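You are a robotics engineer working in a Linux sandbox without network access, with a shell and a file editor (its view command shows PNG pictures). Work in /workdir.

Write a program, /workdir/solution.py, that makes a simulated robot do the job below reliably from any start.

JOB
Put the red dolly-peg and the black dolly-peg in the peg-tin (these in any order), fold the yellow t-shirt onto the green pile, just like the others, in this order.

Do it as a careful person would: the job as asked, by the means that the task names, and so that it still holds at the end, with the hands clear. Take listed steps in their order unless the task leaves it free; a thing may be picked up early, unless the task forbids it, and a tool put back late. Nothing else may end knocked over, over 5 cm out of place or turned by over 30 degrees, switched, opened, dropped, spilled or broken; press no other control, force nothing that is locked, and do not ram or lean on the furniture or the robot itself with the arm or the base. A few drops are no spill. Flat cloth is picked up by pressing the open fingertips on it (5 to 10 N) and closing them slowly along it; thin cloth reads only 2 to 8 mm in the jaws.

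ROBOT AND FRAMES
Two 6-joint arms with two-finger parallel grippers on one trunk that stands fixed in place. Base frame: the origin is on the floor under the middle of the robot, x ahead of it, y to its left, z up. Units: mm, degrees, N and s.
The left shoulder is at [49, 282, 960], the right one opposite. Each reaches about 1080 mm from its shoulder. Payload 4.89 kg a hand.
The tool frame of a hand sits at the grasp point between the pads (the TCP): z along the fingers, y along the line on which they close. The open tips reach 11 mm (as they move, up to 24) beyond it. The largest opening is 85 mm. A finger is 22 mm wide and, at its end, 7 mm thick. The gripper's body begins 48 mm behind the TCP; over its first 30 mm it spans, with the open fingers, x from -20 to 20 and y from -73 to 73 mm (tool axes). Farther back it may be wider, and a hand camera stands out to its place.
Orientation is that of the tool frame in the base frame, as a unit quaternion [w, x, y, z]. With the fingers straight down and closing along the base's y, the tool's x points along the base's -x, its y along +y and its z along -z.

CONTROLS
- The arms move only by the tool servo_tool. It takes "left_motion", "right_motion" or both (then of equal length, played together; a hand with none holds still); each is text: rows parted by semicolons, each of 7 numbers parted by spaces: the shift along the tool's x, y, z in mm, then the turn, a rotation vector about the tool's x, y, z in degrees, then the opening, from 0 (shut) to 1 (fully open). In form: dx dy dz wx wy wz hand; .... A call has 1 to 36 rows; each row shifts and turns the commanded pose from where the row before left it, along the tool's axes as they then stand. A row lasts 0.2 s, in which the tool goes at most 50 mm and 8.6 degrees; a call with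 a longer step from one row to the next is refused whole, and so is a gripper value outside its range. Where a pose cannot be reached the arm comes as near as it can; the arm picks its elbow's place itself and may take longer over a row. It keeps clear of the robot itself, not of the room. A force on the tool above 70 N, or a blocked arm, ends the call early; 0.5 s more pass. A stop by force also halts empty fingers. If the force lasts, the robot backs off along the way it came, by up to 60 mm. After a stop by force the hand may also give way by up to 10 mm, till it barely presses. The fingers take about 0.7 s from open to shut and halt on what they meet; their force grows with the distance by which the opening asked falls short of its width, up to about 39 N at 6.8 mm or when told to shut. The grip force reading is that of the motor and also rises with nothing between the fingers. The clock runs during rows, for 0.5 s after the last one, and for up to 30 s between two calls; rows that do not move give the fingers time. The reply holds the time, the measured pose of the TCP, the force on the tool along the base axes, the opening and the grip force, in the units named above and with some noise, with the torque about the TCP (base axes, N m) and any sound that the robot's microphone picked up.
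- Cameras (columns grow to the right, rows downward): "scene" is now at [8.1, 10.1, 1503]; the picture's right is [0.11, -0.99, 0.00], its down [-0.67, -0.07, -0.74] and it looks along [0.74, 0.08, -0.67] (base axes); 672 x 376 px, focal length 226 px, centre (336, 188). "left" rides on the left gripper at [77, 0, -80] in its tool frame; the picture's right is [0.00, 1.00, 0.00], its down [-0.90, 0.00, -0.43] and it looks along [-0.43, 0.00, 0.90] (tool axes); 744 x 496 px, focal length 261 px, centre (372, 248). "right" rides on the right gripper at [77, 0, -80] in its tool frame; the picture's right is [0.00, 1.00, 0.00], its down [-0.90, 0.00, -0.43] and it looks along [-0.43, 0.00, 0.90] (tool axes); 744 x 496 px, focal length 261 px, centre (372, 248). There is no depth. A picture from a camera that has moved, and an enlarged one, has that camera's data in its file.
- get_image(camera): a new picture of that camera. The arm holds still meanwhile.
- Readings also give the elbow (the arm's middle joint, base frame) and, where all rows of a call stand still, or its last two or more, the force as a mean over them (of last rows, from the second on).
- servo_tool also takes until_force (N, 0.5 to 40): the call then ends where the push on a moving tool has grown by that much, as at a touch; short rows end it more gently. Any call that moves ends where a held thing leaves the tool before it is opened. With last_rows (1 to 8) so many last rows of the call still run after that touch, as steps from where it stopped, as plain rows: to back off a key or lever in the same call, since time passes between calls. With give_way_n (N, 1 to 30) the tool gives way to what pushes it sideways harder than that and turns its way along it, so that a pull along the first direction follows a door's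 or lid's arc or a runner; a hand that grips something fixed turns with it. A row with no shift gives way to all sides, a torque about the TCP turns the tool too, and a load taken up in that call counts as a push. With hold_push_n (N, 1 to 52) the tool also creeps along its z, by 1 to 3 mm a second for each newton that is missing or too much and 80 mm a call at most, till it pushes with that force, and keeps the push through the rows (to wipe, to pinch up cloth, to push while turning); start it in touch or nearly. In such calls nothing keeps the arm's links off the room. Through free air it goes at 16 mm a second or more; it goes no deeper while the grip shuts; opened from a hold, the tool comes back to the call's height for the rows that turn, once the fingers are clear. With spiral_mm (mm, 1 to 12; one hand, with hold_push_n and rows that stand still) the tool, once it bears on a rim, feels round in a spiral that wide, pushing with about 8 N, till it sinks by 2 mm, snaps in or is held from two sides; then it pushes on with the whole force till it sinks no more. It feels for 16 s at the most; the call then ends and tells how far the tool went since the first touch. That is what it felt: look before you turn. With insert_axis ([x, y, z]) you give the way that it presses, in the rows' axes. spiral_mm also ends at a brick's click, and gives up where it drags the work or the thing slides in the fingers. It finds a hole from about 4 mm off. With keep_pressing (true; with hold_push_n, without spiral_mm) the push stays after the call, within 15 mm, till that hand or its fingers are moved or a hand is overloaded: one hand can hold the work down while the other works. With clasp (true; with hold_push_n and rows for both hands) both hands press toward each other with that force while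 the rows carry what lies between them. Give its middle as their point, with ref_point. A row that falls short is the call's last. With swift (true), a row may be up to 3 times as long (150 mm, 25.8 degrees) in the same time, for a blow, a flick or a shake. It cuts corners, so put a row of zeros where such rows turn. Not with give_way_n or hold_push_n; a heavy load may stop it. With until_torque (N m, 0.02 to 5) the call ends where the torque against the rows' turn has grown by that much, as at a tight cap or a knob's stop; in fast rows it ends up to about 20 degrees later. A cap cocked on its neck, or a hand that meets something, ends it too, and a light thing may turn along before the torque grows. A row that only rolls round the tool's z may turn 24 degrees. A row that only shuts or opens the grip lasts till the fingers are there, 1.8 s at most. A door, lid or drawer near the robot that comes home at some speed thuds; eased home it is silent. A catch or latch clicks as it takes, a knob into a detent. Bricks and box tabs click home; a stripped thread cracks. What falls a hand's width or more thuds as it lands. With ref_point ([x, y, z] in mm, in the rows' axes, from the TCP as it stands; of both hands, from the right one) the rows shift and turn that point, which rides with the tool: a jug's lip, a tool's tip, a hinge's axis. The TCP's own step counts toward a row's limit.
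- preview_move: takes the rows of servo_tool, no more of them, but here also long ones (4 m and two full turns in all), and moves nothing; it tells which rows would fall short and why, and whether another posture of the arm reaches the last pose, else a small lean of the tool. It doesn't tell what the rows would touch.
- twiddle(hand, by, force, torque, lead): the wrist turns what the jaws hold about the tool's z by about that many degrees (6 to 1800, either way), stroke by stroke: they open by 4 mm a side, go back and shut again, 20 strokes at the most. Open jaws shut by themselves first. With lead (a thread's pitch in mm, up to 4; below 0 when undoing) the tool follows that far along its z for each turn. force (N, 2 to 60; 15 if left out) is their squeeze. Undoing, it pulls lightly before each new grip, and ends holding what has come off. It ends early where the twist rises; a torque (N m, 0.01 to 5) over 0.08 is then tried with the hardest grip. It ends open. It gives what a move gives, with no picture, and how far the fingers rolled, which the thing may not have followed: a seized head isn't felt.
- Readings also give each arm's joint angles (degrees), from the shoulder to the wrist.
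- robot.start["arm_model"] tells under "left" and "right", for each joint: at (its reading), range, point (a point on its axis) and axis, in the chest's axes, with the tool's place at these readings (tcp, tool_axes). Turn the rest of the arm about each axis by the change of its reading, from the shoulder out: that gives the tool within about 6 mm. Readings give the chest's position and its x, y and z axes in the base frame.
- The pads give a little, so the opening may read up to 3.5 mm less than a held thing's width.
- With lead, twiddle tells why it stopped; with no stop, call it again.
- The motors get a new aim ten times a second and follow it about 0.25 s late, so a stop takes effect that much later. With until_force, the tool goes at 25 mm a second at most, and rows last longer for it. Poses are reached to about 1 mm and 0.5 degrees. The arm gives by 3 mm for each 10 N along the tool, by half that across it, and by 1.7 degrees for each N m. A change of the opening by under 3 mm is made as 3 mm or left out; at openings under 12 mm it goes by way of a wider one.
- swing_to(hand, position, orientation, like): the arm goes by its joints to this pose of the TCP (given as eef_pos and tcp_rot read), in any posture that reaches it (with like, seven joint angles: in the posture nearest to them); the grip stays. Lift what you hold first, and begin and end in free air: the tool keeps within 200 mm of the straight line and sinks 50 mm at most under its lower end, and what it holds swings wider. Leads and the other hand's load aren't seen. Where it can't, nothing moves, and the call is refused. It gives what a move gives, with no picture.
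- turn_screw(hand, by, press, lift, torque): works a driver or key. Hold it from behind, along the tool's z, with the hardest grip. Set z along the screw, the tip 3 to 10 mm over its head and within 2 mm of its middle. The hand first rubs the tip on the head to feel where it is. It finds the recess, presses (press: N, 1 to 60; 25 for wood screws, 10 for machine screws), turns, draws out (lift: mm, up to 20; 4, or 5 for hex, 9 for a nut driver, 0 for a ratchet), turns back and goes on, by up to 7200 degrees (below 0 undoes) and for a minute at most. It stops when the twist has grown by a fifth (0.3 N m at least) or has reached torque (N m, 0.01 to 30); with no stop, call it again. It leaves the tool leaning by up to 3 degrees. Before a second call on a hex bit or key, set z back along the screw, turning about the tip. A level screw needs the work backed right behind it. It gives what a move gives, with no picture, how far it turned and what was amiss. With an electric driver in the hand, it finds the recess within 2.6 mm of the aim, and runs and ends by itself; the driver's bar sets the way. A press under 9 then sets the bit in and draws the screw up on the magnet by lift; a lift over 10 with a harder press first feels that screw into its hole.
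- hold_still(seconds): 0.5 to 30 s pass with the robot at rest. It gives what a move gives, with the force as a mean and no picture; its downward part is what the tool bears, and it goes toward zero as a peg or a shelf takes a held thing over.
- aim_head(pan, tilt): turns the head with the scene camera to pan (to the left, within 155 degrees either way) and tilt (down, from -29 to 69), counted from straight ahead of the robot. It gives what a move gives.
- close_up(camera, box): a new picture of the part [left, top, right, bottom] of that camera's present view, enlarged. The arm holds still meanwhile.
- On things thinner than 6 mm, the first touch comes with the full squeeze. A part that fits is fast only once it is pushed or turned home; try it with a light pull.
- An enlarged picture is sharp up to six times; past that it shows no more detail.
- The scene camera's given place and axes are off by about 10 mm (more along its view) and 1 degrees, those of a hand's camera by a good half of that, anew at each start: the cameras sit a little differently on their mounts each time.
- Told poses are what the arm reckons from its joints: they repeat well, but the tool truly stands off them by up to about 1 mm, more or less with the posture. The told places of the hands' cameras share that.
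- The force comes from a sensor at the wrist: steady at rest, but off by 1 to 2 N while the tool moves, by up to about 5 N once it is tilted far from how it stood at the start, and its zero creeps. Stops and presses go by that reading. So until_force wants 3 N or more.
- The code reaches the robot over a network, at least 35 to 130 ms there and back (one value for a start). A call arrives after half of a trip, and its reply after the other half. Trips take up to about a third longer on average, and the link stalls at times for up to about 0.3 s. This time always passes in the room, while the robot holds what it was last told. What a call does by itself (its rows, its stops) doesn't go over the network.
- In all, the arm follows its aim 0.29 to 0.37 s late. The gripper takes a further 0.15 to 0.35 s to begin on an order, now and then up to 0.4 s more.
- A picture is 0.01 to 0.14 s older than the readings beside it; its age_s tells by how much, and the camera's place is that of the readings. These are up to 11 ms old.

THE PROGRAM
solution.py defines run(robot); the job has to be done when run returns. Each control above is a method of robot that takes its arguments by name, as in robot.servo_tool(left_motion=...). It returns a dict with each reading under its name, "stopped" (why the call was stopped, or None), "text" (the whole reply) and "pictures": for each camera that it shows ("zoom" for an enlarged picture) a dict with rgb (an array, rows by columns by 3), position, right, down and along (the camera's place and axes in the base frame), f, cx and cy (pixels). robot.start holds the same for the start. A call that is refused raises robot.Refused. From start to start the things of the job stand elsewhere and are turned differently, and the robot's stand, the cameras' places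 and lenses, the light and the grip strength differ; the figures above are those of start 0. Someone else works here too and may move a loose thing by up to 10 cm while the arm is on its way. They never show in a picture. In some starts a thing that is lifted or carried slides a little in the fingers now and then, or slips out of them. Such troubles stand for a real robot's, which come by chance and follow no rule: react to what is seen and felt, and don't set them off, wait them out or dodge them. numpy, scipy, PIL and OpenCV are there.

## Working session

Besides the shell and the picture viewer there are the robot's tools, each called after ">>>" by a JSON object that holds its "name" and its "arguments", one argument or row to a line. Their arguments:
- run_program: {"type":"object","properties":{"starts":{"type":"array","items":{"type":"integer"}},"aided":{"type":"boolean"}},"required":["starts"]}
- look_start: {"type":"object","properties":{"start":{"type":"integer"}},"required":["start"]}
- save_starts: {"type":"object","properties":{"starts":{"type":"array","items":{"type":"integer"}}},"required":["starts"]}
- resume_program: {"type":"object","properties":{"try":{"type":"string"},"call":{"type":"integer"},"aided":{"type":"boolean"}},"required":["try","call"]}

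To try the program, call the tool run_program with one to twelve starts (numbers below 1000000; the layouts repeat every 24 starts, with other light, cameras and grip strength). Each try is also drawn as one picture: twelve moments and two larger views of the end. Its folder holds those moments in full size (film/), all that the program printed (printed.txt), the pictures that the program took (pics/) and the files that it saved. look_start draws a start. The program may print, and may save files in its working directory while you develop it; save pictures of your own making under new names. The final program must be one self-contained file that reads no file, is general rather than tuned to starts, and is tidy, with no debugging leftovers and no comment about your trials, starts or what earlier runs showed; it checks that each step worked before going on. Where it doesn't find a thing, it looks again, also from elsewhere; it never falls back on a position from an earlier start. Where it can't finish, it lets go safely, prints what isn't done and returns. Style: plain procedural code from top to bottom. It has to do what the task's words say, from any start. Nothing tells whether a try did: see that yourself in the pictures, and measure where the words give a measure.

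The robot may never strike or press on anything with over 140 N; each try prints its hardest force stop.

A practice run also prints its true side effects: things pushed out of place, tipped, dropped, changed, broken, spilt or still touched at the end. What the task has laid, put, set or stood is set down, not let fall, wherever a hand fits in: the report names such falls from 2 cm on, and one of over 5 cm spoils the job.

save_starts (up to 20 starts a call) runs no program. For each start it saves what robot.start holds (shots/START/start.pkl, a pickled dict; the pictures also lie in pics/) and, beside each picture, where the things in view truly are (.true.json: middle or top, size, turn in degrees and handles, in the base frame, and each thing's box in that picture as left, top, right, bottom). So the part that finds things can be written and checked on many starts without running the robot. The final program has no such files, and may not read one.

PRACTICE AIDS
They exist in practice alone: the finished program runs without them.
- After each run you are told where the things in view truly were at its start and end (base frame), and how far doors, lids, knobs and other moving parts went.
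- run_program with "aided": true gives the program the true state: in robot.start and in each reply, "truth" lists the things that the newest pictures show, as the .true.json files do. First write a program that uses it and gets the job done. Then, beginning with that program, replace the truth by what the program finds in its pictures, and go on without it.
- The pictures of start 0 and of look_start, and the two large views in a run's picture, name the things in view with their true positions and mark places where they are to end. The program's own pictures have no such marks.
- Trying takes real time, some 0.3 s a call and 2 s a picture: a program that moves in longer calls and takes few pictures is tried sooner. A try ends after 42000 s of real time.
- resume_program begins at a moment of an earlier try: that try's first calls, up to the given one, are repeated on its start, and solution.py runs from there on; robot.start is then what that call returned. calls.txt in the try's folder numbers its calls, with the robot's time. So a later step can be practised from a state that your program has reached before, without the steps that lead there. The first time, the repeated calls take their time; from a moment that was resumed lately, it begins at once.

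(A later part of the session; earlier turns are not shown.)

```bash
cd /workdir && cat src/c_pegs.py
```

```text
# ---------------------------------------------------------------- the room

PEG_LENGTH, PEG_WIDTH = 100.0, 16.0
BOX_SIZES = {"blue": (165.0, 96.0, 40.0), "green": (202.0, 170.0, 40.0)}


def table_view():
    """An enlarged scene picture of the table."""
    near, right, left = S.get("edges", (560.0, -800.0, 800.0))
    return take("scene", [above((x, y), 0.0) for x in (near - 20, 1250.0) for y in (right + 100, left)])


def table_ends(picture):
    """The table's right and left ends."""
    cells = grid((640, -1300), (1150, 1300), 5.0)
    top = np.any([colours(picture)[colour] for colour in ("bare", "green", "yellow")], 0)
    ys = cells[0, :, 1][blobs(from_above(picture, top, cells, S["table"]).mean(0) > 0.3)[0]]
    return ys[0], ys[-1]


def table_front(pictures, middle):
    """The table's near edge, where pictures from above turn from floor to table."""
    cells = grid((450, middle - 300), (720, middle + 300), 2.0)
    light = np.median(np.hstack([from_above(p, colours(p)["light"], cells, S["table"]) for p in pictures]), axis=1)
    return cells[np.argmax(light[4:] - light[:-4]) + 2, 0, 0]


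def on_table(picture):
    """The pixels that show the table or what stands on it."""
    near, right, left = S["edges"]
    pixels = np.stack(np.meshgrid(*map(np.arange, picture["rgb"].shape[1::-1])), -1)
    spots = on_level(picture, pixels, S["table"])
    return ((spots > (near - 5, right)) & (spots < (1350.0, left))).all(-1) & (rays(picture, pixels)[1][..., 2] < -0.2)


def box_outline(box, level):
    """Points round a box (x, y, heading, length, width, height) with rounded corners, at a height over the table."""
    ahead = direction(box[2])
    arc = np.stack([direction(a) for a in np.arange(7.5, 360, 15)])
    local = np.sign(arc) * (np.array(box[3:5]) / 2 - 12.0) + 12.0 * arc
    return np.c_[box[:2] + local @ np.stack([ahead, leftward(ahead)]), np.full(len(arc), S["table"] + level)]


def find_box(picture, colour):
    """The tin (blue) or the pile (green) as (x, y, heading, length, width, height), or None."""
    masks = colours(picture)
    parts = blobs(morph(masks[colour] & on_table(picture), cv2.MORPH_CLOSE, 2), 60)
    if not parts:
        return None
    pixels = np.argwhere(parts[0])[:, ::-1]
    sizes = np.array(BOX_SIZES[colour])
    middle, _, _, angle = rectangle(on_level(picture, pixels, S["table"] + sizes[2] / 2))
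    probes = np.stack([direction(a) for a in np.arange(0, 360, 7.5)], 1)
    extent = (pixels @ probes).max(0) + 0.5
    pixel_size = np.linalg.norm(above(middle, 0.0) - picture["position"]) / picture["f"]

    def misfit(box):
        outline = project(picture, np.concatenate([box_outline(box, 0.0), box_outline(box, box[5])]))
        return np.concatenate([((outline @ probes).max(0) - extent) * pixel_size, (box[3:] - sizes) * (3, 3, 5)])

    fits = [least_squares(misfit, [*middle, angle + turn, *sizes], loss="soft_l1", f_scale=2.0) for turn in (0, 45, 90)]
    best = min(fits, key=lambda fit: fit.cost)
    return best.x if np.abs(best.fun).mean() < 4.0 else None


def find_pile(picture):
    """The pile as a box whose heading points to the collars."""
    box = find_box(picture, "green")
    if box is None:
        return None
    cells = grid(box[:2] - 110, box[:2] + 110, 2.0)
    printed = from_above(picture, colours(picture)["purple"], cells, S["table"] + box[5]) > 0.5
    to_collar = box[:2] - cells[printed].mean(0) if printed.sum() > 30 else np.array([1.0, 0.0])
    box[2] = wrap(box[2] + (0 if direction(box[2]) @ to_collar > 0 else 180))
    return box


def in_box(box, points, margin=0.0):
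    ahead = direction(box[2])
    local = (np.asarray(points)[..., :2] - box[:2]) @ np.stack([ahead, leftward(ahead)], 1)
    return (np.abs(local) < box[3:5] / 2 + margin).all(-1)


def bar_scores(image, step, angle):
    """How much more of an image's value lies on a peg-sized bar than round it, for every place of the bar."""
    offsets = grid((-66, -66), (66 + step, 66 + step), step)
    along, across = np.abs(offsets @ direction(angle)), np.abs(offsets @ leftward(direction(angle)))
    bar = np.clip(PEG_LENGTH / 2 + 1 - along, 0, 2) * np.clip(PEG_WIDTH / 2 + 1 - across, 0, 2)
    border = ((along < 45) & (across > 13) & (across < 20)) | ((along > 55) & (along < 63) & (across < 8))
    return cv2.filter2D(image, -1, (bar / bar.sum() - border / border.sum()).astype(np.float32))


def best_bar(picture, image, low, high, z, allowed):
    """The score, the middle and the heading of the likeliest peg at a level, among the allowed places."""
    angles = np.arange(0.0, 180.0, 7.5)
    for step in (2.0, 1.0):
        cells = grid(low, high, step)
        seen = from_above(picture, image, cells, z)
        scores = np.stack([bar_scores(seen, step, angle) for angle in angles]) * allowed(cells)
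        k, i, j = np.unravel_index(scores.argmax(), scores.shape)
        low, high, angle = cells[i, j] - 75, cells[i, j] + 75, angles[k]
        angles = angle + np.arange(-6.0, 6.1, 1.5)
    return scores[k, i, j], np.array([*cells[i, j], z]), angle


def peg_likeness(picture, colour):
    masks = colours(picture)
    if colour == "red":
        return masks["red"].astype(np.float32)
    return np.clip((0.55 - masks["light"]) / 0.25, 0, 1) * masks["black"]


def find_peg(picture, colour, near=None):
    """A peg on the table or on the pile as (middle, heading), or None."""
    front, right, left = S["edges"]
    pile, z = S["pile"], S["table"] + PEG_WIDTH / 2
    low, high = np.array([front - 60, right]), np.array([1300.0, left])
    if near is not None:
        low, high = np.maximum(low, near[:2] - 190), np.minimum(high, near[:2] + 190)
    likeness = peg_likeness(picture, colour)

    def free(cells):
        return ((cells[..., 0] > front + 8) & (cells[..., 1] > right + 20) & (cells[..., 1] < left - 20)
                & ~in_box(S["tin"], cells, 15.0) & ~in_box(pile, cells, 8.0))

    score, middle, angle = max(
        best_bar(picture, likeness, low, high, z, free),
        best_bar(picture, likeness, pile[:2] - 190, pile[:2] + 190, z + pile[5], lambda cells: in_box(pile, cells, -5.0)),
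        key=lambda bar: bar[0])
    return (middle, angle) if score > 0.38 else None


def survey():
    """Calibrate the cameras, and find the table, the pile and the tin."""
    robot = S["robot"]
    note(robot.aim_head(pan=4.0, tilt=37.0))
    move({hand: parked(hand) for hand in HANDS}, speed=450.0)
    whole = take("scene")
    pictures = [table_view()]
    S["white"]["scene"] = table_colour(pictures[0])
    middle = 0.5 * np.mean(table_ends(whole))
    for x, apart, height, yaw, pitch in ((680, 220, 340, 0, -8), (660, 200, 260, 45, 0), (720, 200, 260, -45, -5),
                                         (660, 170, 170, 0, 10)):
        move({hand: (above((x, middle + apart * SIDE[hand]), height), tool(-SIDE[hand] * yaw, pitch), FULL_OPENING)
              for hand in HANDS}, speed=400.0)
        note(robot.hold_still(seconds=0.5))
        pictures += [take(hand) for hand in HANDS]
    if calibrate(pictures) < 0.5:
        print("The cameras' calibration is poor.")
    S["edges"] = (table_front(pictures[1:3], middle), *table_ends(whole))
    withdraw(HANDS)
    for attempt in range(3):
        picture = table_view() if attempt == 0 else hand_view("right", (700.0 + 120 * attempt, S["edges"][1] + 330), 380.0)
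        for name, box in (("pile", find_pile(picture)), ("tin", find_box(picture, "blue"))):
            if box is not None and name not in S:
                S[name] = box
        if "pile" in S and "tin" in S:
            return
    raise GiveUp("the pile or the tin was not found")


def hand_view(hand, spot, height, yaw=0.0):
    """A hand camera's picture of a spot on the table, from about that height."""
    position = above(spot, height)
    for _ in range(40):
        rotation = leant_tool(hand, position, yaw)
        if np.degrees(np.arccos(-rotation[2, 2])) < 16 and reach_left(hand, position, rotation) > 0:
            break
        position[:2] -= 15.0 * direction(outward(hand, position))
    move({hand: (position, rotation, FULL_OPENING)}, speed=400.0)
    return take(hand)


# ---------------------------------------------------------------- pegs

def hand_shape(opening):
    """Points on the outside of a gripper, in its tool frame."""
    half = opening / 2
    sections = np.array([(tip_reach(opening), 11, half + 7), (-12, 11, half + 14), (-27, 14, half + 32), (-48, 20, 58),
                         (-66, 20, 69), (-90, 38, 69)])
    levels = np.arange(sections[0, 0], -91, -9.0)
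    thick, wide = (np.interp(-levels, -sections[:, 0], sections[:, k]) for k in (1, 2))
    points = [(a * min(t, 20 if abs(b) == 1 else 40), b * w, z) for z, t, w in zip(levels, thick, wide)
              for a in (-1, 1) for b in (-1, -0.5, 0.5, 1)]
    points += [(x, y, z) for x in (62, 95) for y in (-16, 16) for z in (-68, -110)]
    points += [(-68, y, z) for y in (-22, 22) for z in (-92, -135)]
    return np.array(points, float)


def box_distance(box, points):
    """How far points lie outside a box's outline; below zero inside it."""
    ahead = direction(box[2])
    local = np.abs((points[..., :2] - box[:2]) @ np.stack([ahead, leftward(ahead)], 1)) - (box[3:5] / 2 - 12.0)
    return np.linalg.norm(np.maximum(local, 0), axis=-1) + np.minimum(local.max(-1), 0) - 12.0


def tin_clearance(points):
    """The least gap that each set of points keeps to the tin's floor and wall and to the pile."""
    tin, pile = S["tin"], S["pile"]
    height = points[..., 2] - S["table"]
    wall = np.hypot(np.maximum(np.abs(box_distance(tin, points) + 1.5) - 1.5, 0), np.maximum(height - tin[5], 0))
    inside = box_distance(tin, points) < 0
    shirts = np.hypot(np.maximum(box_distance(pile, points), 0), np.maximum(height - pile[5], 0))
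    return np.minimum(np.minimum(wall, shirts), np.where(inside, 3 * (height - 4.0), height)).min(-1)


def peg_grip(middle, yaw, pitch, offset):
    """The tool pose that holds a lying peg at an offset along it, with the tips just clear of what it lies on."""
    rotation = spin(UP, yaw) @ spin([0, 1, 0], -pitch) @ tool(0.0)
    angle = np.radians(np.abs(pitch))
    depth = tip_reach(PEG_WIDTH) - (6.5 - 11.0 * np.sin(angle)) / np.cos(angle)
    along = spin(UP, yaw)[..., 0] * np.asarray(offset)[..., None]
    return middle + along - rotation[..., 2] * np.asarray(depth)[..., None], rotation


def plan_placing(lying, peg=None, grip=None):
    """The grip (pitch, offset) and the tool pose that lay a peg low and clear in the tin, beside one lying there."""
    tin = S["tin"]
    random = np.random.default_rng(0)
    across = leftward(direction(tin[2]))
    across *= np.sign(across @ direction(outward("right", tin)))
    low = np.array([-25.0, -25.0, -35.0, -50.0, 1.0, -25.0, -22.0])
    high = np.array([25.0, 25.0, 35.0, 50.0, 18.0, 25.0, 22.0])
    if grip is not None:
        low[5:] = high[5:] = grip
    shape = hand_shape(PEG_WIDTH + 12)
    best = None
    for flip in (0.0, 180.0):
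        samples = random.uniform(low, high, (2500, 7))
        for spread in (0.12, 0.05, 0.0):
            lengthwise, sideways, turn, roll, gap, pitch, offset = samples.T
            yaw = tin[2] + flip + turn
            axis = spin(UP, yaw)[..., 0]
            middle = np.c_[tin[:2] + np.outer(lengthwise, direction(tin[2])) + np.outer(sideways, across),
                           S["table"] + 4.0 + PEG_WIDTH / 2 + gap]
            position, rotation = peg_grip(middle, yaw, pitch, offset)
            rolled = Rotation.from_rotvec(axis * roll[:, None], degrees=True).as_matrix()
            position, rotation = middle + (rolled @ (position - middle)[..., None])[..., 0], rolled @ rotation
            stretch = np.minimum(reach_left("right", position, rotation), reach_left("right", position + 45 * UP, rotation))
            if peg is not None:
                picks = [reach_left("right", *peg_grip(peg[0], peg[1] + turned + 0 * yaw, pitch, offset)) for turned in (0, 180)]
                stretch = np.minimum(stretch, np.maximum(*picks) - 12.0)
            ends = middle[:, None] + axis[:, None] * np.array([-1.0, 1.0])[:, None] * (PEG_LENGTH / 2 - 4)
            room = np.minimum(-box_distance(tin, ends).max(-1) - 13.0,
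                              tin_clearance(position[:, None] + shape @ rotation.transpose(0, 2, 1)))
            if lying is None:
                crowding = 0.1 * np.abs(sideways - 20.0)
            else:
                off_line = (ends[..., :2] - lying[0][:2]) @ leftward(direction(lying[1]))
                crowding = 0.2 * np.clip(22.0 - (off_line * np.sign(off_line.sum(-1))[:, None]).min(-1), 0, 25)
            merit = (np.minimum(room, 9.0) - 0.25 * gap - crowding - 0.05 * np.abs(pitch)
                     - 0.05 * np.abs(offset) - 0.03 * np.abs(roll) + 2.0 * np.minimum(stretch - 5.0, 0))
            order = np.argsort(-merit)[:25]
            k = order[0]
            if stretch[k] > 2 and room[k] > 2 and (best is None or merit[k] > best[0]):
                best = merit[k], (pitch[k], offset[k]), position[k], rotation[k]
            samples = np.clip(np.repeat(samples[order], 40, 0) + random.normal(size=(1000, 7)) * spread * (high - low), low, high)
    return best and best[1:]


def look_for_peg(colour):
    """Find a peg with the scene camera, else with the hands' cameras."""
    peg = find_peg(table_view(), colour)
    for hand in HANDS:
        if peg is None:
            peg = find_peg(hand_view(hand, (760.0, np.mean(S["edges"][1:]) + 220 * SIDE[hand]), 330.0), colour)
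            withdraw([hand])
    return peg


def pick_peg(hand, colour, peg, grip):
    """Take a peg up from where a close look shows it; tell whether it is held."""
    for looks in range(4):
        poses = [peg_grip(peg[0], peg[1] + turned, *grip) for turned in (0.0, 180.0)]
        position, rotation = max(poses, key=lambda pose: min(reach_left(hand, *pose), 15) - 0.01 * abs(posture(hand, *pose)[1])
                                 - 5 * looks * np.abs(pose[1] - S["aim"][hand][1]).sum())
        if reach_left(hand, position, rotation) < 3:
            return False
        hover = position + 75.0 * UP
        if looks and np.linalg.norm(hover - place(hand)) < 14.0:
            break
        move({hand: [(hover + 50 * UP * (place(hand)[2] > hover[2] + 60), rotation, 60.0), (hover, None, None)]}, speed=350.0)
        peg = find_peg(take(hand), colour, peg[0])
        if peg is None:
            return False
    else:
        return False
    move({hand: [(position + 45 * UP, rotation, 31.0), (position + 14 * UP, None, None)]}, speed=100.0)
    move({hand: (position, None, None)}, speed=25.0, until_force=6.0)
    set_opening({hand: 0.0})
    move({hand: (above(position, 95.0 + position[2] - S["table"] - 26), None, None)}, speed=120.0)
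    return holds_peg(hand)


def holds_peg(hand):
    return 8.0 < grip_width(hand) < 22.0


def relay_peg(hand, colour, peg):
    """Bring a peg to where the right hand can take it in any grip."""
    other = find_peg(table_view(), "black" if colour == "red" else "red")
    spots = [np.array([x, S["pile"][1] + y]) for y in (270.0, 340.0) for x in (720.0, 790.0, 670.0)]
    spots = [spot for spot in spots if other is None or np.linalg.norm(spot - other[0][:2]) > 110] or spots
    spot = min(spots, key=lambda spot: abs(spot[1]))
    spot = above((spot[0], max(spot[1], -120.0) if hand == "left" else spot[1]), PEG_WIDTH / 2)
    for pitch in (0.0, 15.0, 30.0):
        if max(reach_left(hand, *peg_grip(peg[0], peg[1] + turned, pitch, 0.0)) for turned in (0, 180)) > 15:
            break
    if pick_peg(hand, colour, peg, (pitch, 0.0)):
        position, rotation = peg_grip(spot, outward(hand, spot) / 2, pitch, 0.0)
        move({hand: [(position + 85 * UP, rotation, None), (position + 12 * UP, None, None)]}, speed=160.0)
        move({hand: (position, None, None)}, speed=25.0, until_force=4.0)
    set_opening({hand: 34.0})
    withdraw([hand])


def lay_peg_in_tin(lying, grip):
    """Carry the held peg to the tin, as it now stands, and let go of it on the tin's floor; tell whether that was done."""
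    for attempt in range(3):
        plan = plan_placing(lying, grip=grip)
        if plan is None:
            raise GiveUp("the tin is out of reach")
        position, rotation = plan[1:]
        back = np.array([*direction(outward("right", position)), 0.0])
        if attempt == 0:
            move({"right": (np.array([*(position - 230 * back)[:2], S["table"] + 130]), rotation, None)}, speed=200.0)
        if not holds_peg("right"):
            return False
        seen = find_box(take("right"), "blue")
        if seen is None or np.linalg.norm(seen[:2] - S["tin"][:2]) < 12:
            break
        S["tin"] = seen
    move({"right": [(position + 80 * UP - 25 * back, rotation, None), (position + 45 * UP, None, None)]}, speed=160.0)
    if not holds_peg("right"):
        return False
    move({"right": (position, None, None)}, speed=25.0, until_force=4.0)
    set_opening({"right": PEG_WIDTH + 12})
    move({"right": [(place("right") + 45 * UP, None, None), (position + 110 * UP - 60 * back, None, None)]}, speed=100.0)
    return True


def peg_in_tin(colour):
    """Look into the tin from close by; return the peg as (middle, heading) if it lies there."""
    tin = S["tin"]
    spot = above(tin[:2] - 150 * direction(outward("right", tin)), 230.0)
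    move({"right": (spot, leant_tool("right", spot, outward("right", spot)), FULL_OPENING)}, speed=350.0)
    picture = take("right", np.concatenate([box_outline(tin, -20.0), box_outline(tin, 70.0)]))
    likeness = colours(picture)["red" if colour == "red" else "soot"]
    score, middle, angle = best_bar(picture, likeness, tin[:2] - 150, tin[:2] + 150, S["table"] + 14.0,
                                    lambda cells: in_box(tin, cells))
    return (middle, angle) if score > 0.5 else None


def put_pegs_in_tin():
    """Put both pegs in the tin; return the colours of those that are not there."""
    waiting, lying = ["red", "black"], None
    for _ in range(10):
        if not waiting:
            break
        colour = waiting[0]
        seen = find_box(table_view(), "blue")
        S["tin"] = S["tin"] if seen is None else seen
        peg = look_for_peg(colour)
        released = False
        if peg is not None:
            plan = plan_placing(lying, peg=peg)
            if plan is None:
                relay_peg("left" if peg[0][1] > 0 else "right", colour, peg)
                continue
            released = pick_peg("right", colour, peg, plan[0]) and lay_peg_in_tin(lying, plan[0])
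        seen = peg_in_tin(colour) if released or peg is None else None
        withdraw(["right"])
        if seen is not None or (released and find_peg(table_view(), colour) is None):
            waiting.remove(colour)
            lying = seen
        else:
            waiting.reverse()
    return waiting
```

```bash
cd /workdir && cat dev/dbg.py dev/e9.py dev/l4.py dev/l7.py dev/t9.py dev/t9b.py dev/t12.py dev/t13.py dev/t14.py; ls runs runs/013* | head -50
```

```text
# ---- development only
import time, pickle
def _wrap_robot(robot):
    class W:
        Refused = robot.Refused
        start = robot.start
        def __getattr__(self, name):
            f = getattr(robot, name)
            def call(**kw):
                if time.time() - LOG['t0'] > LOG['limit']: raise TimeoutError('dev time limit')
                t = time.time(); r = f(**kw); LOG['n'] += 1
                if r.get('truth'): LOG['truth'] = r['truth']
                if name in ('servo_tool', 'hold_still', 'swing_to'):
                    hs = [h for h in HANDS if h + '_motion' in kw] or HANDS
                    n = max([kw[h + '_motion'].count(';') + 1 for h in HANDS if h + '_motion' in kw] or [0])
                    LOG['lines'].append('#%d t=%.1f real %.0f rows %d %s ' % (LOG['n'], r['clock'], time.time() - t, n, {k: v for k, v in kw.items() if 'motion' not in k} or '') + ' '.join('%s %s F%s w%.1f g%.0f' % (h[0], r[h + '_eef_pos'], r[h + '_force'], r[h + '_grip_width'], r[h + '_finger_force']) for h in hs) + ' ' + (r['stopped'] or '')[:90] + ''.join(' | ' + l for l in r['text'].split('\n') if any(w in l for w in ('short', 'sound', 'heard', 'clear', 'slid', 'left the'))))
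                elif name in ('get_image', 'close_up'):
                    y = [t for t in r.get('truth') or [] if 'yellow' in t['name']]
                    LOG['lines'].append('#%d %s %s ' % (LOG['n'], name, kw['camera']) + (str({k: (np.array(v).astype(int).tolist() if k != 'lies_open' else v) for k, v in y[0].items() if k not in ('name', 'box', 'corners')}) if y else ''))
                    p = dict(list(r['pictures'].values())[0]) if len(r['pictures']) == 1 else dict(r['pictures']['zoom' if name == 'close_up' else kw['camera']])
                    p['png'] = cv2.imencode('.png', p.pop('rgb')[..., ::-1])[1]
                    p.update(n=LOG['n'], camera=kw['camera'], truth=r.get('truth'), reply={k: v for k, v in S['reply'].items() if k not in ('pictures', 'text', 'arm_model', 'truth')}, tag=LOG['tag'], table=S['table'], mount={k: v.copy() for k, v in S['mount'].items()}, white=dict(S['white']))
                    LOG['pics'].append(p)
                return r
            return call
    return W()
LOG = dict(t0=time.time(), limit=3000, n=0, lines=[], pics=[], tag='', truth=None, data={})
def say(*a):
    LOG['lines'].append('   ' + ' '.join(str(np.round(x, 1).tolist() if isinstance(x, (np.ndarray, float, np.floating)) else x) for x in a))
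def tag(t):
    LOG['tag'] = t; say('==', t)
def truth(name):
    return [t for t in LOG['truth'] if name in t['name']][0]
LAYOUTS = {0: [501, 251, 1065], 1: [572, 184, 1082], 2: [563, 345, 1028], 3: [616, 477, 1101], 4: [642, 328, 1091], 5: [533, 173, 1010], 6: [500, 253, 1098], 7: [589, 334, 1046], 8: [603, 254, 1076], 9: [680, 157, 1002], 10: [501, 252, 1075], 11: [584, 194, 1091], 12: [540, 342, 1048], 13: [544, 135, 1088], 14: [651, 407, 996], 15: [664, 418, 1036], 16: [561, 435, 1102], 17: [577, 224, 1075], 18: [607, 229, 1068], 19: [550, 544, 1031], 20: [453, 403, 1104], 21: [660, 432, 1077], 22: [590, 466, 1023], 23: [526, 349, 1061]}
def layout(robot):
    return min(LAYOUTS, key=lambda k: np.linalg.norm(np.subtract(LAYOUTS[k], robot.start['left_eef_pos'])))
def run(robot):
    t0 = time.time(); LOG['truth'] = robot.start.get('truth')
    try:
        main(_wrap_robot(robot))
    except Exception:
        import traceback; say(traceback.format_exc()); print(traceback.format_exc()[-500:])
    finally:
        open('log.txt', 'w').write('\n'.join(LOG['lines']) + '\n')
        pickle.dump(dict(pics=LOG['pics'], data=LOG['data']), open('pics.pkl', 'wb'))
        print('real %.0f' % (time.time() - t0))
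def dev_hang():
    top = (held_spot('right') + held_spot('left')) / 2; take('scene', [top + (x, y, z) for x in (-100, 100) for y in (-200, 200) for z in (-300, 60)]); take('left')
def main(robot):
    k = layout(robot); LOG['limit'] = 7000
    P.update(VARIANTS.get(k, {}))
    begin(robot); survey()
    left = put_pegs_in_tin()
    say('edges', np.array(S['edges']), 'tin', S['tin'], 'pile', S['pile'], 'left over', left, P)
    if left: print('left over', left)
    chain()
def look_packet(y, turn, base=0.0):
    seen = look_at_shirt(y, 14.0, base); packet = measure_packet(seen, turn); say('packet', packet)
    print(LOG['tag'], packet[4:].round(), end='; '); return packet
def chain():
    tag('room'); make_room()
    tag('heap'); seen, lie = spread_shirt(); LOG['data']['lie'] = lie
    for side in (1, -1):
        tag('side%d' % side); ok = fold_side(seen, lie, side)
        seen = look_at_shirt(seen['middle'][1], 8.0); say(ok, side_edges(seen, lie, (50, 130, 210, 290, 370)).T)
    if P['mode'] == 'S':
        tag('fetch'); fetch_pile(seen['middle'][1] - 235)
        tag('transfer'); relay(plan_stacking(seen, lie, 180.0)[1])
    else:
        tag('half'); ok = fold_in_half(seen, lie); packet = look_packet(seen['middle'][1], lie[2])
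    if P['mode'] == 'X':
        tag('fetch'); fetch_pile(packet[1] - 250)
        tag('transfer'); relay(plan_relaying(packet, place_on_pile(packet), True, 'side')[1])
    elif P['mode'] == 'V':
        tag('turn'); goal = np.array([S['edges'][0] + 150, 20.0, 90.0, 0.0])
        relay(plan_relaying(packet, goal, False)[1]); packet = look_packet(goal[1] + 110, 90.0)
        tag('fetch'); fetch_pile(packet[1] - 190)
        tag('transfer'); relay(plan_relaying(packet, place_on_pile(packet), True)[1])
    packet = look_packet(S['pile'][1], S['pile'][2], S['pile'][5] + 2); pile = np.array([*S['pile'][:3], 0])
    say('final', to_shirt(pile, packet[:2]), packet[2] - pile[2], packet[4:]); print('at', to_shirt(pile, packet[:2]).round(), round(packet[2] - pile[2]))
    take('scene', [above(S['pile'][:2] + (x, y), 40.0) for x in (-170, 170) for y in (-170, 170)])
    tag('home'); print(slide_pile(S['home'], 20.0, True), (S['pile'] - S['home'])[:3].round())
    travel({hand: parked(hand) for hand in HANDS}); take('scene', [above(S['pile'][:2] + (x, y), 40.0) for x in (-170, 170) for y in (-170, 170)])
VARIANTS = {0: dict(mode='X'),
 1: dict(mode='V', squeeze=1.0),
 9: dict(mode='S', squeeze=3.0),
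 5: dict(mode='X', spread=True, squeeze=1.0, grab_in=6.0, grab_open=36.0),
 3: dict(mode='V', spread=True, squeeze=3.0, grab_in=5.0, grab_open=34.0, grab_end=20.0),
 10: dict(mode='S', grab_open=34.0),
 13: dict(mode='V', grab_in=18.0, grab_open=56.0, end_lean=65.0, taut=6.0),
 19: dict(mode='X', end_lean=30.0, taut=6.0),
 20: dict(mode='V', taut=6.0, over=30.0, grab_end=34.0, end_lean=30.0),
 22: dict(mode='X', spread=True, grab_in=18.0, grab_open=56.0)}
from world import *
import time,sys
PILES={0:(765,-362,-11),1:(785,-456,15),5:(849,-488,19),9:(830,-712,-12),19:(761,-195,8),20:(846,-184,-16),22:(860,-240,-7),23:(780,-223,26),3:(778,-295,-5),10:(784,-365,-30)}
TINS={19:(1034,-148,-74),20:(1075,-258,89),22:(1079,-194,87),23:(1074,-194,-56)}
def make(k,seed=0,src='e9',**kw):
    G,w=start(source(src),seed,pile=PILES[k],near=638. if k==22 else 590.,**kw); S=G['S']
    S['pile'][:2]-=9*G['direction'](S['pile'][2]); S['pile'][2]-=1.5
    if k in TINS: S['tin'][:3]=TINS[k]
    S['robot']=G['_wrap_robot'](w); d0=G['describe']; h0=G['hanging_shirt']
    def describe(*a): w.snap(G['LOG']['tag'],span=700. if G['LOG']['tag'] not in('half','transfer','turn') else 400.); return d0(*a)
    def dev_hang(): w.snap('hang',span=400.)
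    G.update(describe=describe,dev_hang=dev_hang); return G,w
def finish(G,w,name,f):
    t=time.time()
    try: f()
    except Exception: import traceback; print(traceback.format_exc()[-400:])
    print(name,'real',round(time.time()-t),'active',round(w.active),'x',w.c.crossings(),sorted(set(x[:3] for x in w.warn)),flush=True)
    open('/tmp/log%s.txt'%name,'w').write('\n'.join(G['LOG']['lines'])); return w.film
def one(k):
    G,w=make(k); G['P'].update(G['VARIANTS'].get(k,{})); y=max(0,PILES[k][1]+370); w.lay(w.edges[0]+250,y,0); w.c.run(.3)
    f0=G['fit_shirt']; n=[0]
    def fit(s): n[0]+=1; l,m=f0(s); return l,(m if n[0]>2 else 9)
    G['fit_shirt']=fit
    return finish(G,w,k,G['chain'])
if __name__=='__main__': sheet(pmap(one,[int(a) for a in sys.argv[1:]]))
from l4 import *
def one(k):
    G,w=make(k); G['P'].update(G['VARIANTS'].get(k,{})); S=G['S']; w.lay(900,700,0); w.c.run(.1); G['make_room']()
    w.lay(w.edges[0]+228,G['work_middle'](),np.random.default_rng(k).uniform(-5,5)); w.c.run(.3); G['make_room']=lambda:0
    return finish(G,w,k,G['chain'])
if __name__=='__main__': sheet(pmap(one,[int(a) for a in sys.argv[1:]]))
from t8b import *
def stages(r):
    D=load(r); P=D['pics']; out=[]
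    for a,b in zip(P,P[1:]):
        if a['tag'] and a['camera']=='left' and b['camera']=='right' and b['n']==a['n']+1: out.append((a,b))
    return D,out
def view(r,a,b,half=290,step=2.0,level=3.):
    setup(a,r); m=G['footprint']([a,b],level); cells=G['table_cells'](); c=cells[m].mean(0)
    low,high=(570,c[1]-half),(1090,c[1]+half)
    im=top(a,low,high,step=step)
    cv2.putText(im,r[9:]+' '+a['tag']+' #%d'%a['n'],(3,12),0,.45,(0,0,0)); return im
if __name__=='__main__':
    ims=[]
    for r in sys.argv[1:]:
        D,st=stages(r)
        ims+=[view(r,a,b) for a,b in st]
    mont(ims,'v/a.png',7)
from t9 import *
ims=[]
for r in sys.argv[1:]:
    D=load(r); ps=[p for p in D['pics'] if p['tag']=='transfer']
    print(r,[(p['n'],p['camera'],p['rgb'].shape) for p in ps])
    for p in ps:
        im=bgr(p,r[9:]+' #%d'%p['n']); h,w=im.shape[:2]
        if p['camera']=='right': im=im[:,122:622]
        s=min(380/im.shape[0],340/im.shape[1]); im=cv2.resize(im,None,fx=s,fy=s,interpolation=cv2.INTER_AREA)
        c=np.zeros((380,340,3),np.uint8); c[:im.shape[0],:im.shape[1]]=im; ims.append(c)
mont(ims,'v/a.png',6)
from t9 import *
import re
def fine(r,a,b,level,pile=None,size=340,cam=1):
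    setup(a,r); m=G['footprint']([a,b],level); c=G['table_cells']()[m]; c=(c.max(0)+c.min(0))/2
    low,high=c-size/2,c+size/2-.01
    im=top((a,b)[cam],low,high,z=740+level,step=.85)
    if pile is not None:
        pts=G['to_table']([*pile[:3],0],[(94.5*i,114.5*j+7) for i,j in ((1,1),(1,-1),(-1,-1),(-1,1))])
        cv2.polylines(im,[((high-pts)[:,::-1]/.85).astype(np.int32)],True,(255,0,0),1)
    cv2.putText(im,r[4:]+' '+a['tag']+' #%d'%a['n'],(3,12),0,.45,(0,0,0)); return im
def pile_at(r,n):
    p=None
    for l in open(f'runs/{r}/log.txt'):
        if l.startswith('#%d '%n): return p
        if l.startswith('   pile'): p=np.array(eval(re.findall(r'\[[^\]]*\]',l)[0]))
if __name__=='__main__':
    ims=[]
    for r in sys.argv[1:]:
        D,st=stages(r); row=[]
        for a,b in st:
            if a['tag'] in('half','turn'): row.append(fine(r,a,b,12.))
            if a['tag']=='transfer': row.append(fine(r,a,b,52.,pile_at(r,a['n'])))
        row.append(fine(r,*st[-1],52.))
        p=[p for p in D['pics'] if p['camera']=='scene'][-1]; im=bgr(p,'')[:,120:552]; row.append(cv2.resize(im,(400,400)))
        ims+=(row+[np.zeros_like(row[0])]*5)[:5 if len(row)>4 else 4]
    mont(ims,'v/a.png',5 if len(row)>4 else 4)
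from t9 import *
for r in (runs(int(sys.argv[1])) if sys.argv[1].isdigit() else sys.argv[1:]):
    D,st=stages(r); out=[]
    for a,b in st:
        t=[t for t in b['truth'] or [] if 'yellow' in t['name']]
        if t and a['tag'] not in('room','fetch','heap','tips','sleeves'): out.append('%s %d/%d'%(a['tag'],t[0]['centre'][2]-740,t[0]['top_z']-740))
    print(r,out)
print(t)
from t9 import *
import re
ims=[]
for r in sys.argv[1:]:
    D,st=stages(r); lie=D['data']['lie']
    st=[s for s in st if s[0]['tag'] in('hem','side1','side-1')][-3:]
    for k,(a,b) in enumerate(st):
        if k==1: continue
        setup(a,r); c=G['to_table'](lie,(0,335)); w=(270,0,130)[k]
        for p in (a,b)[:1+(k==2)]:
            im=top(p,c-(120,w),c+(119.9,w-.1),z=748.,step=.7); cv2.putText(im,r[9:]+' '+a['tag'],(3,12),0,.45,(0,0,0)); ims.append(im)
    t=[t for t in st[0][1]['truth'] if 'yellow' in t['name']][0]
    print(r,lie.round(1),[G['to_shirt'](lie,np.array(c[:2])).round().tolist()+[c[2]-740] for c in t['own_corners']+[t['neck']]])
rows=[np.hstack([im[:342] for im in ims[i:i+3]]) for i in range(0,len(ims),3)]; w=min(r.shape[1] for r in rows)
cv2.imwrite('v/a.png',np.vstack([r[:,:w] for r in rows]))
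runs:
003_start0
004_start0
004_start24
005_start0
005_start1
005_start10
005_start12
005_start13
005_start18
005_start20
005_start21
005_start23
005_start3
005_start5
005_start9
006_start0
006_start1
006_start12
006_start13
006_start19
006_start20
006_start21
006_start22
006_start23
006_start3
006_start5
006_start9
007_start0
007_start1
007_start12
007_start13
007_start19
007_start20
007_start21
007_start22
007_start23
007_start3
007_start5
007_start9
008_start0
008_start1
008_start12
008_start13
008_start19
008_start20
008_start3
008_start5
009_start0
009_start1
```

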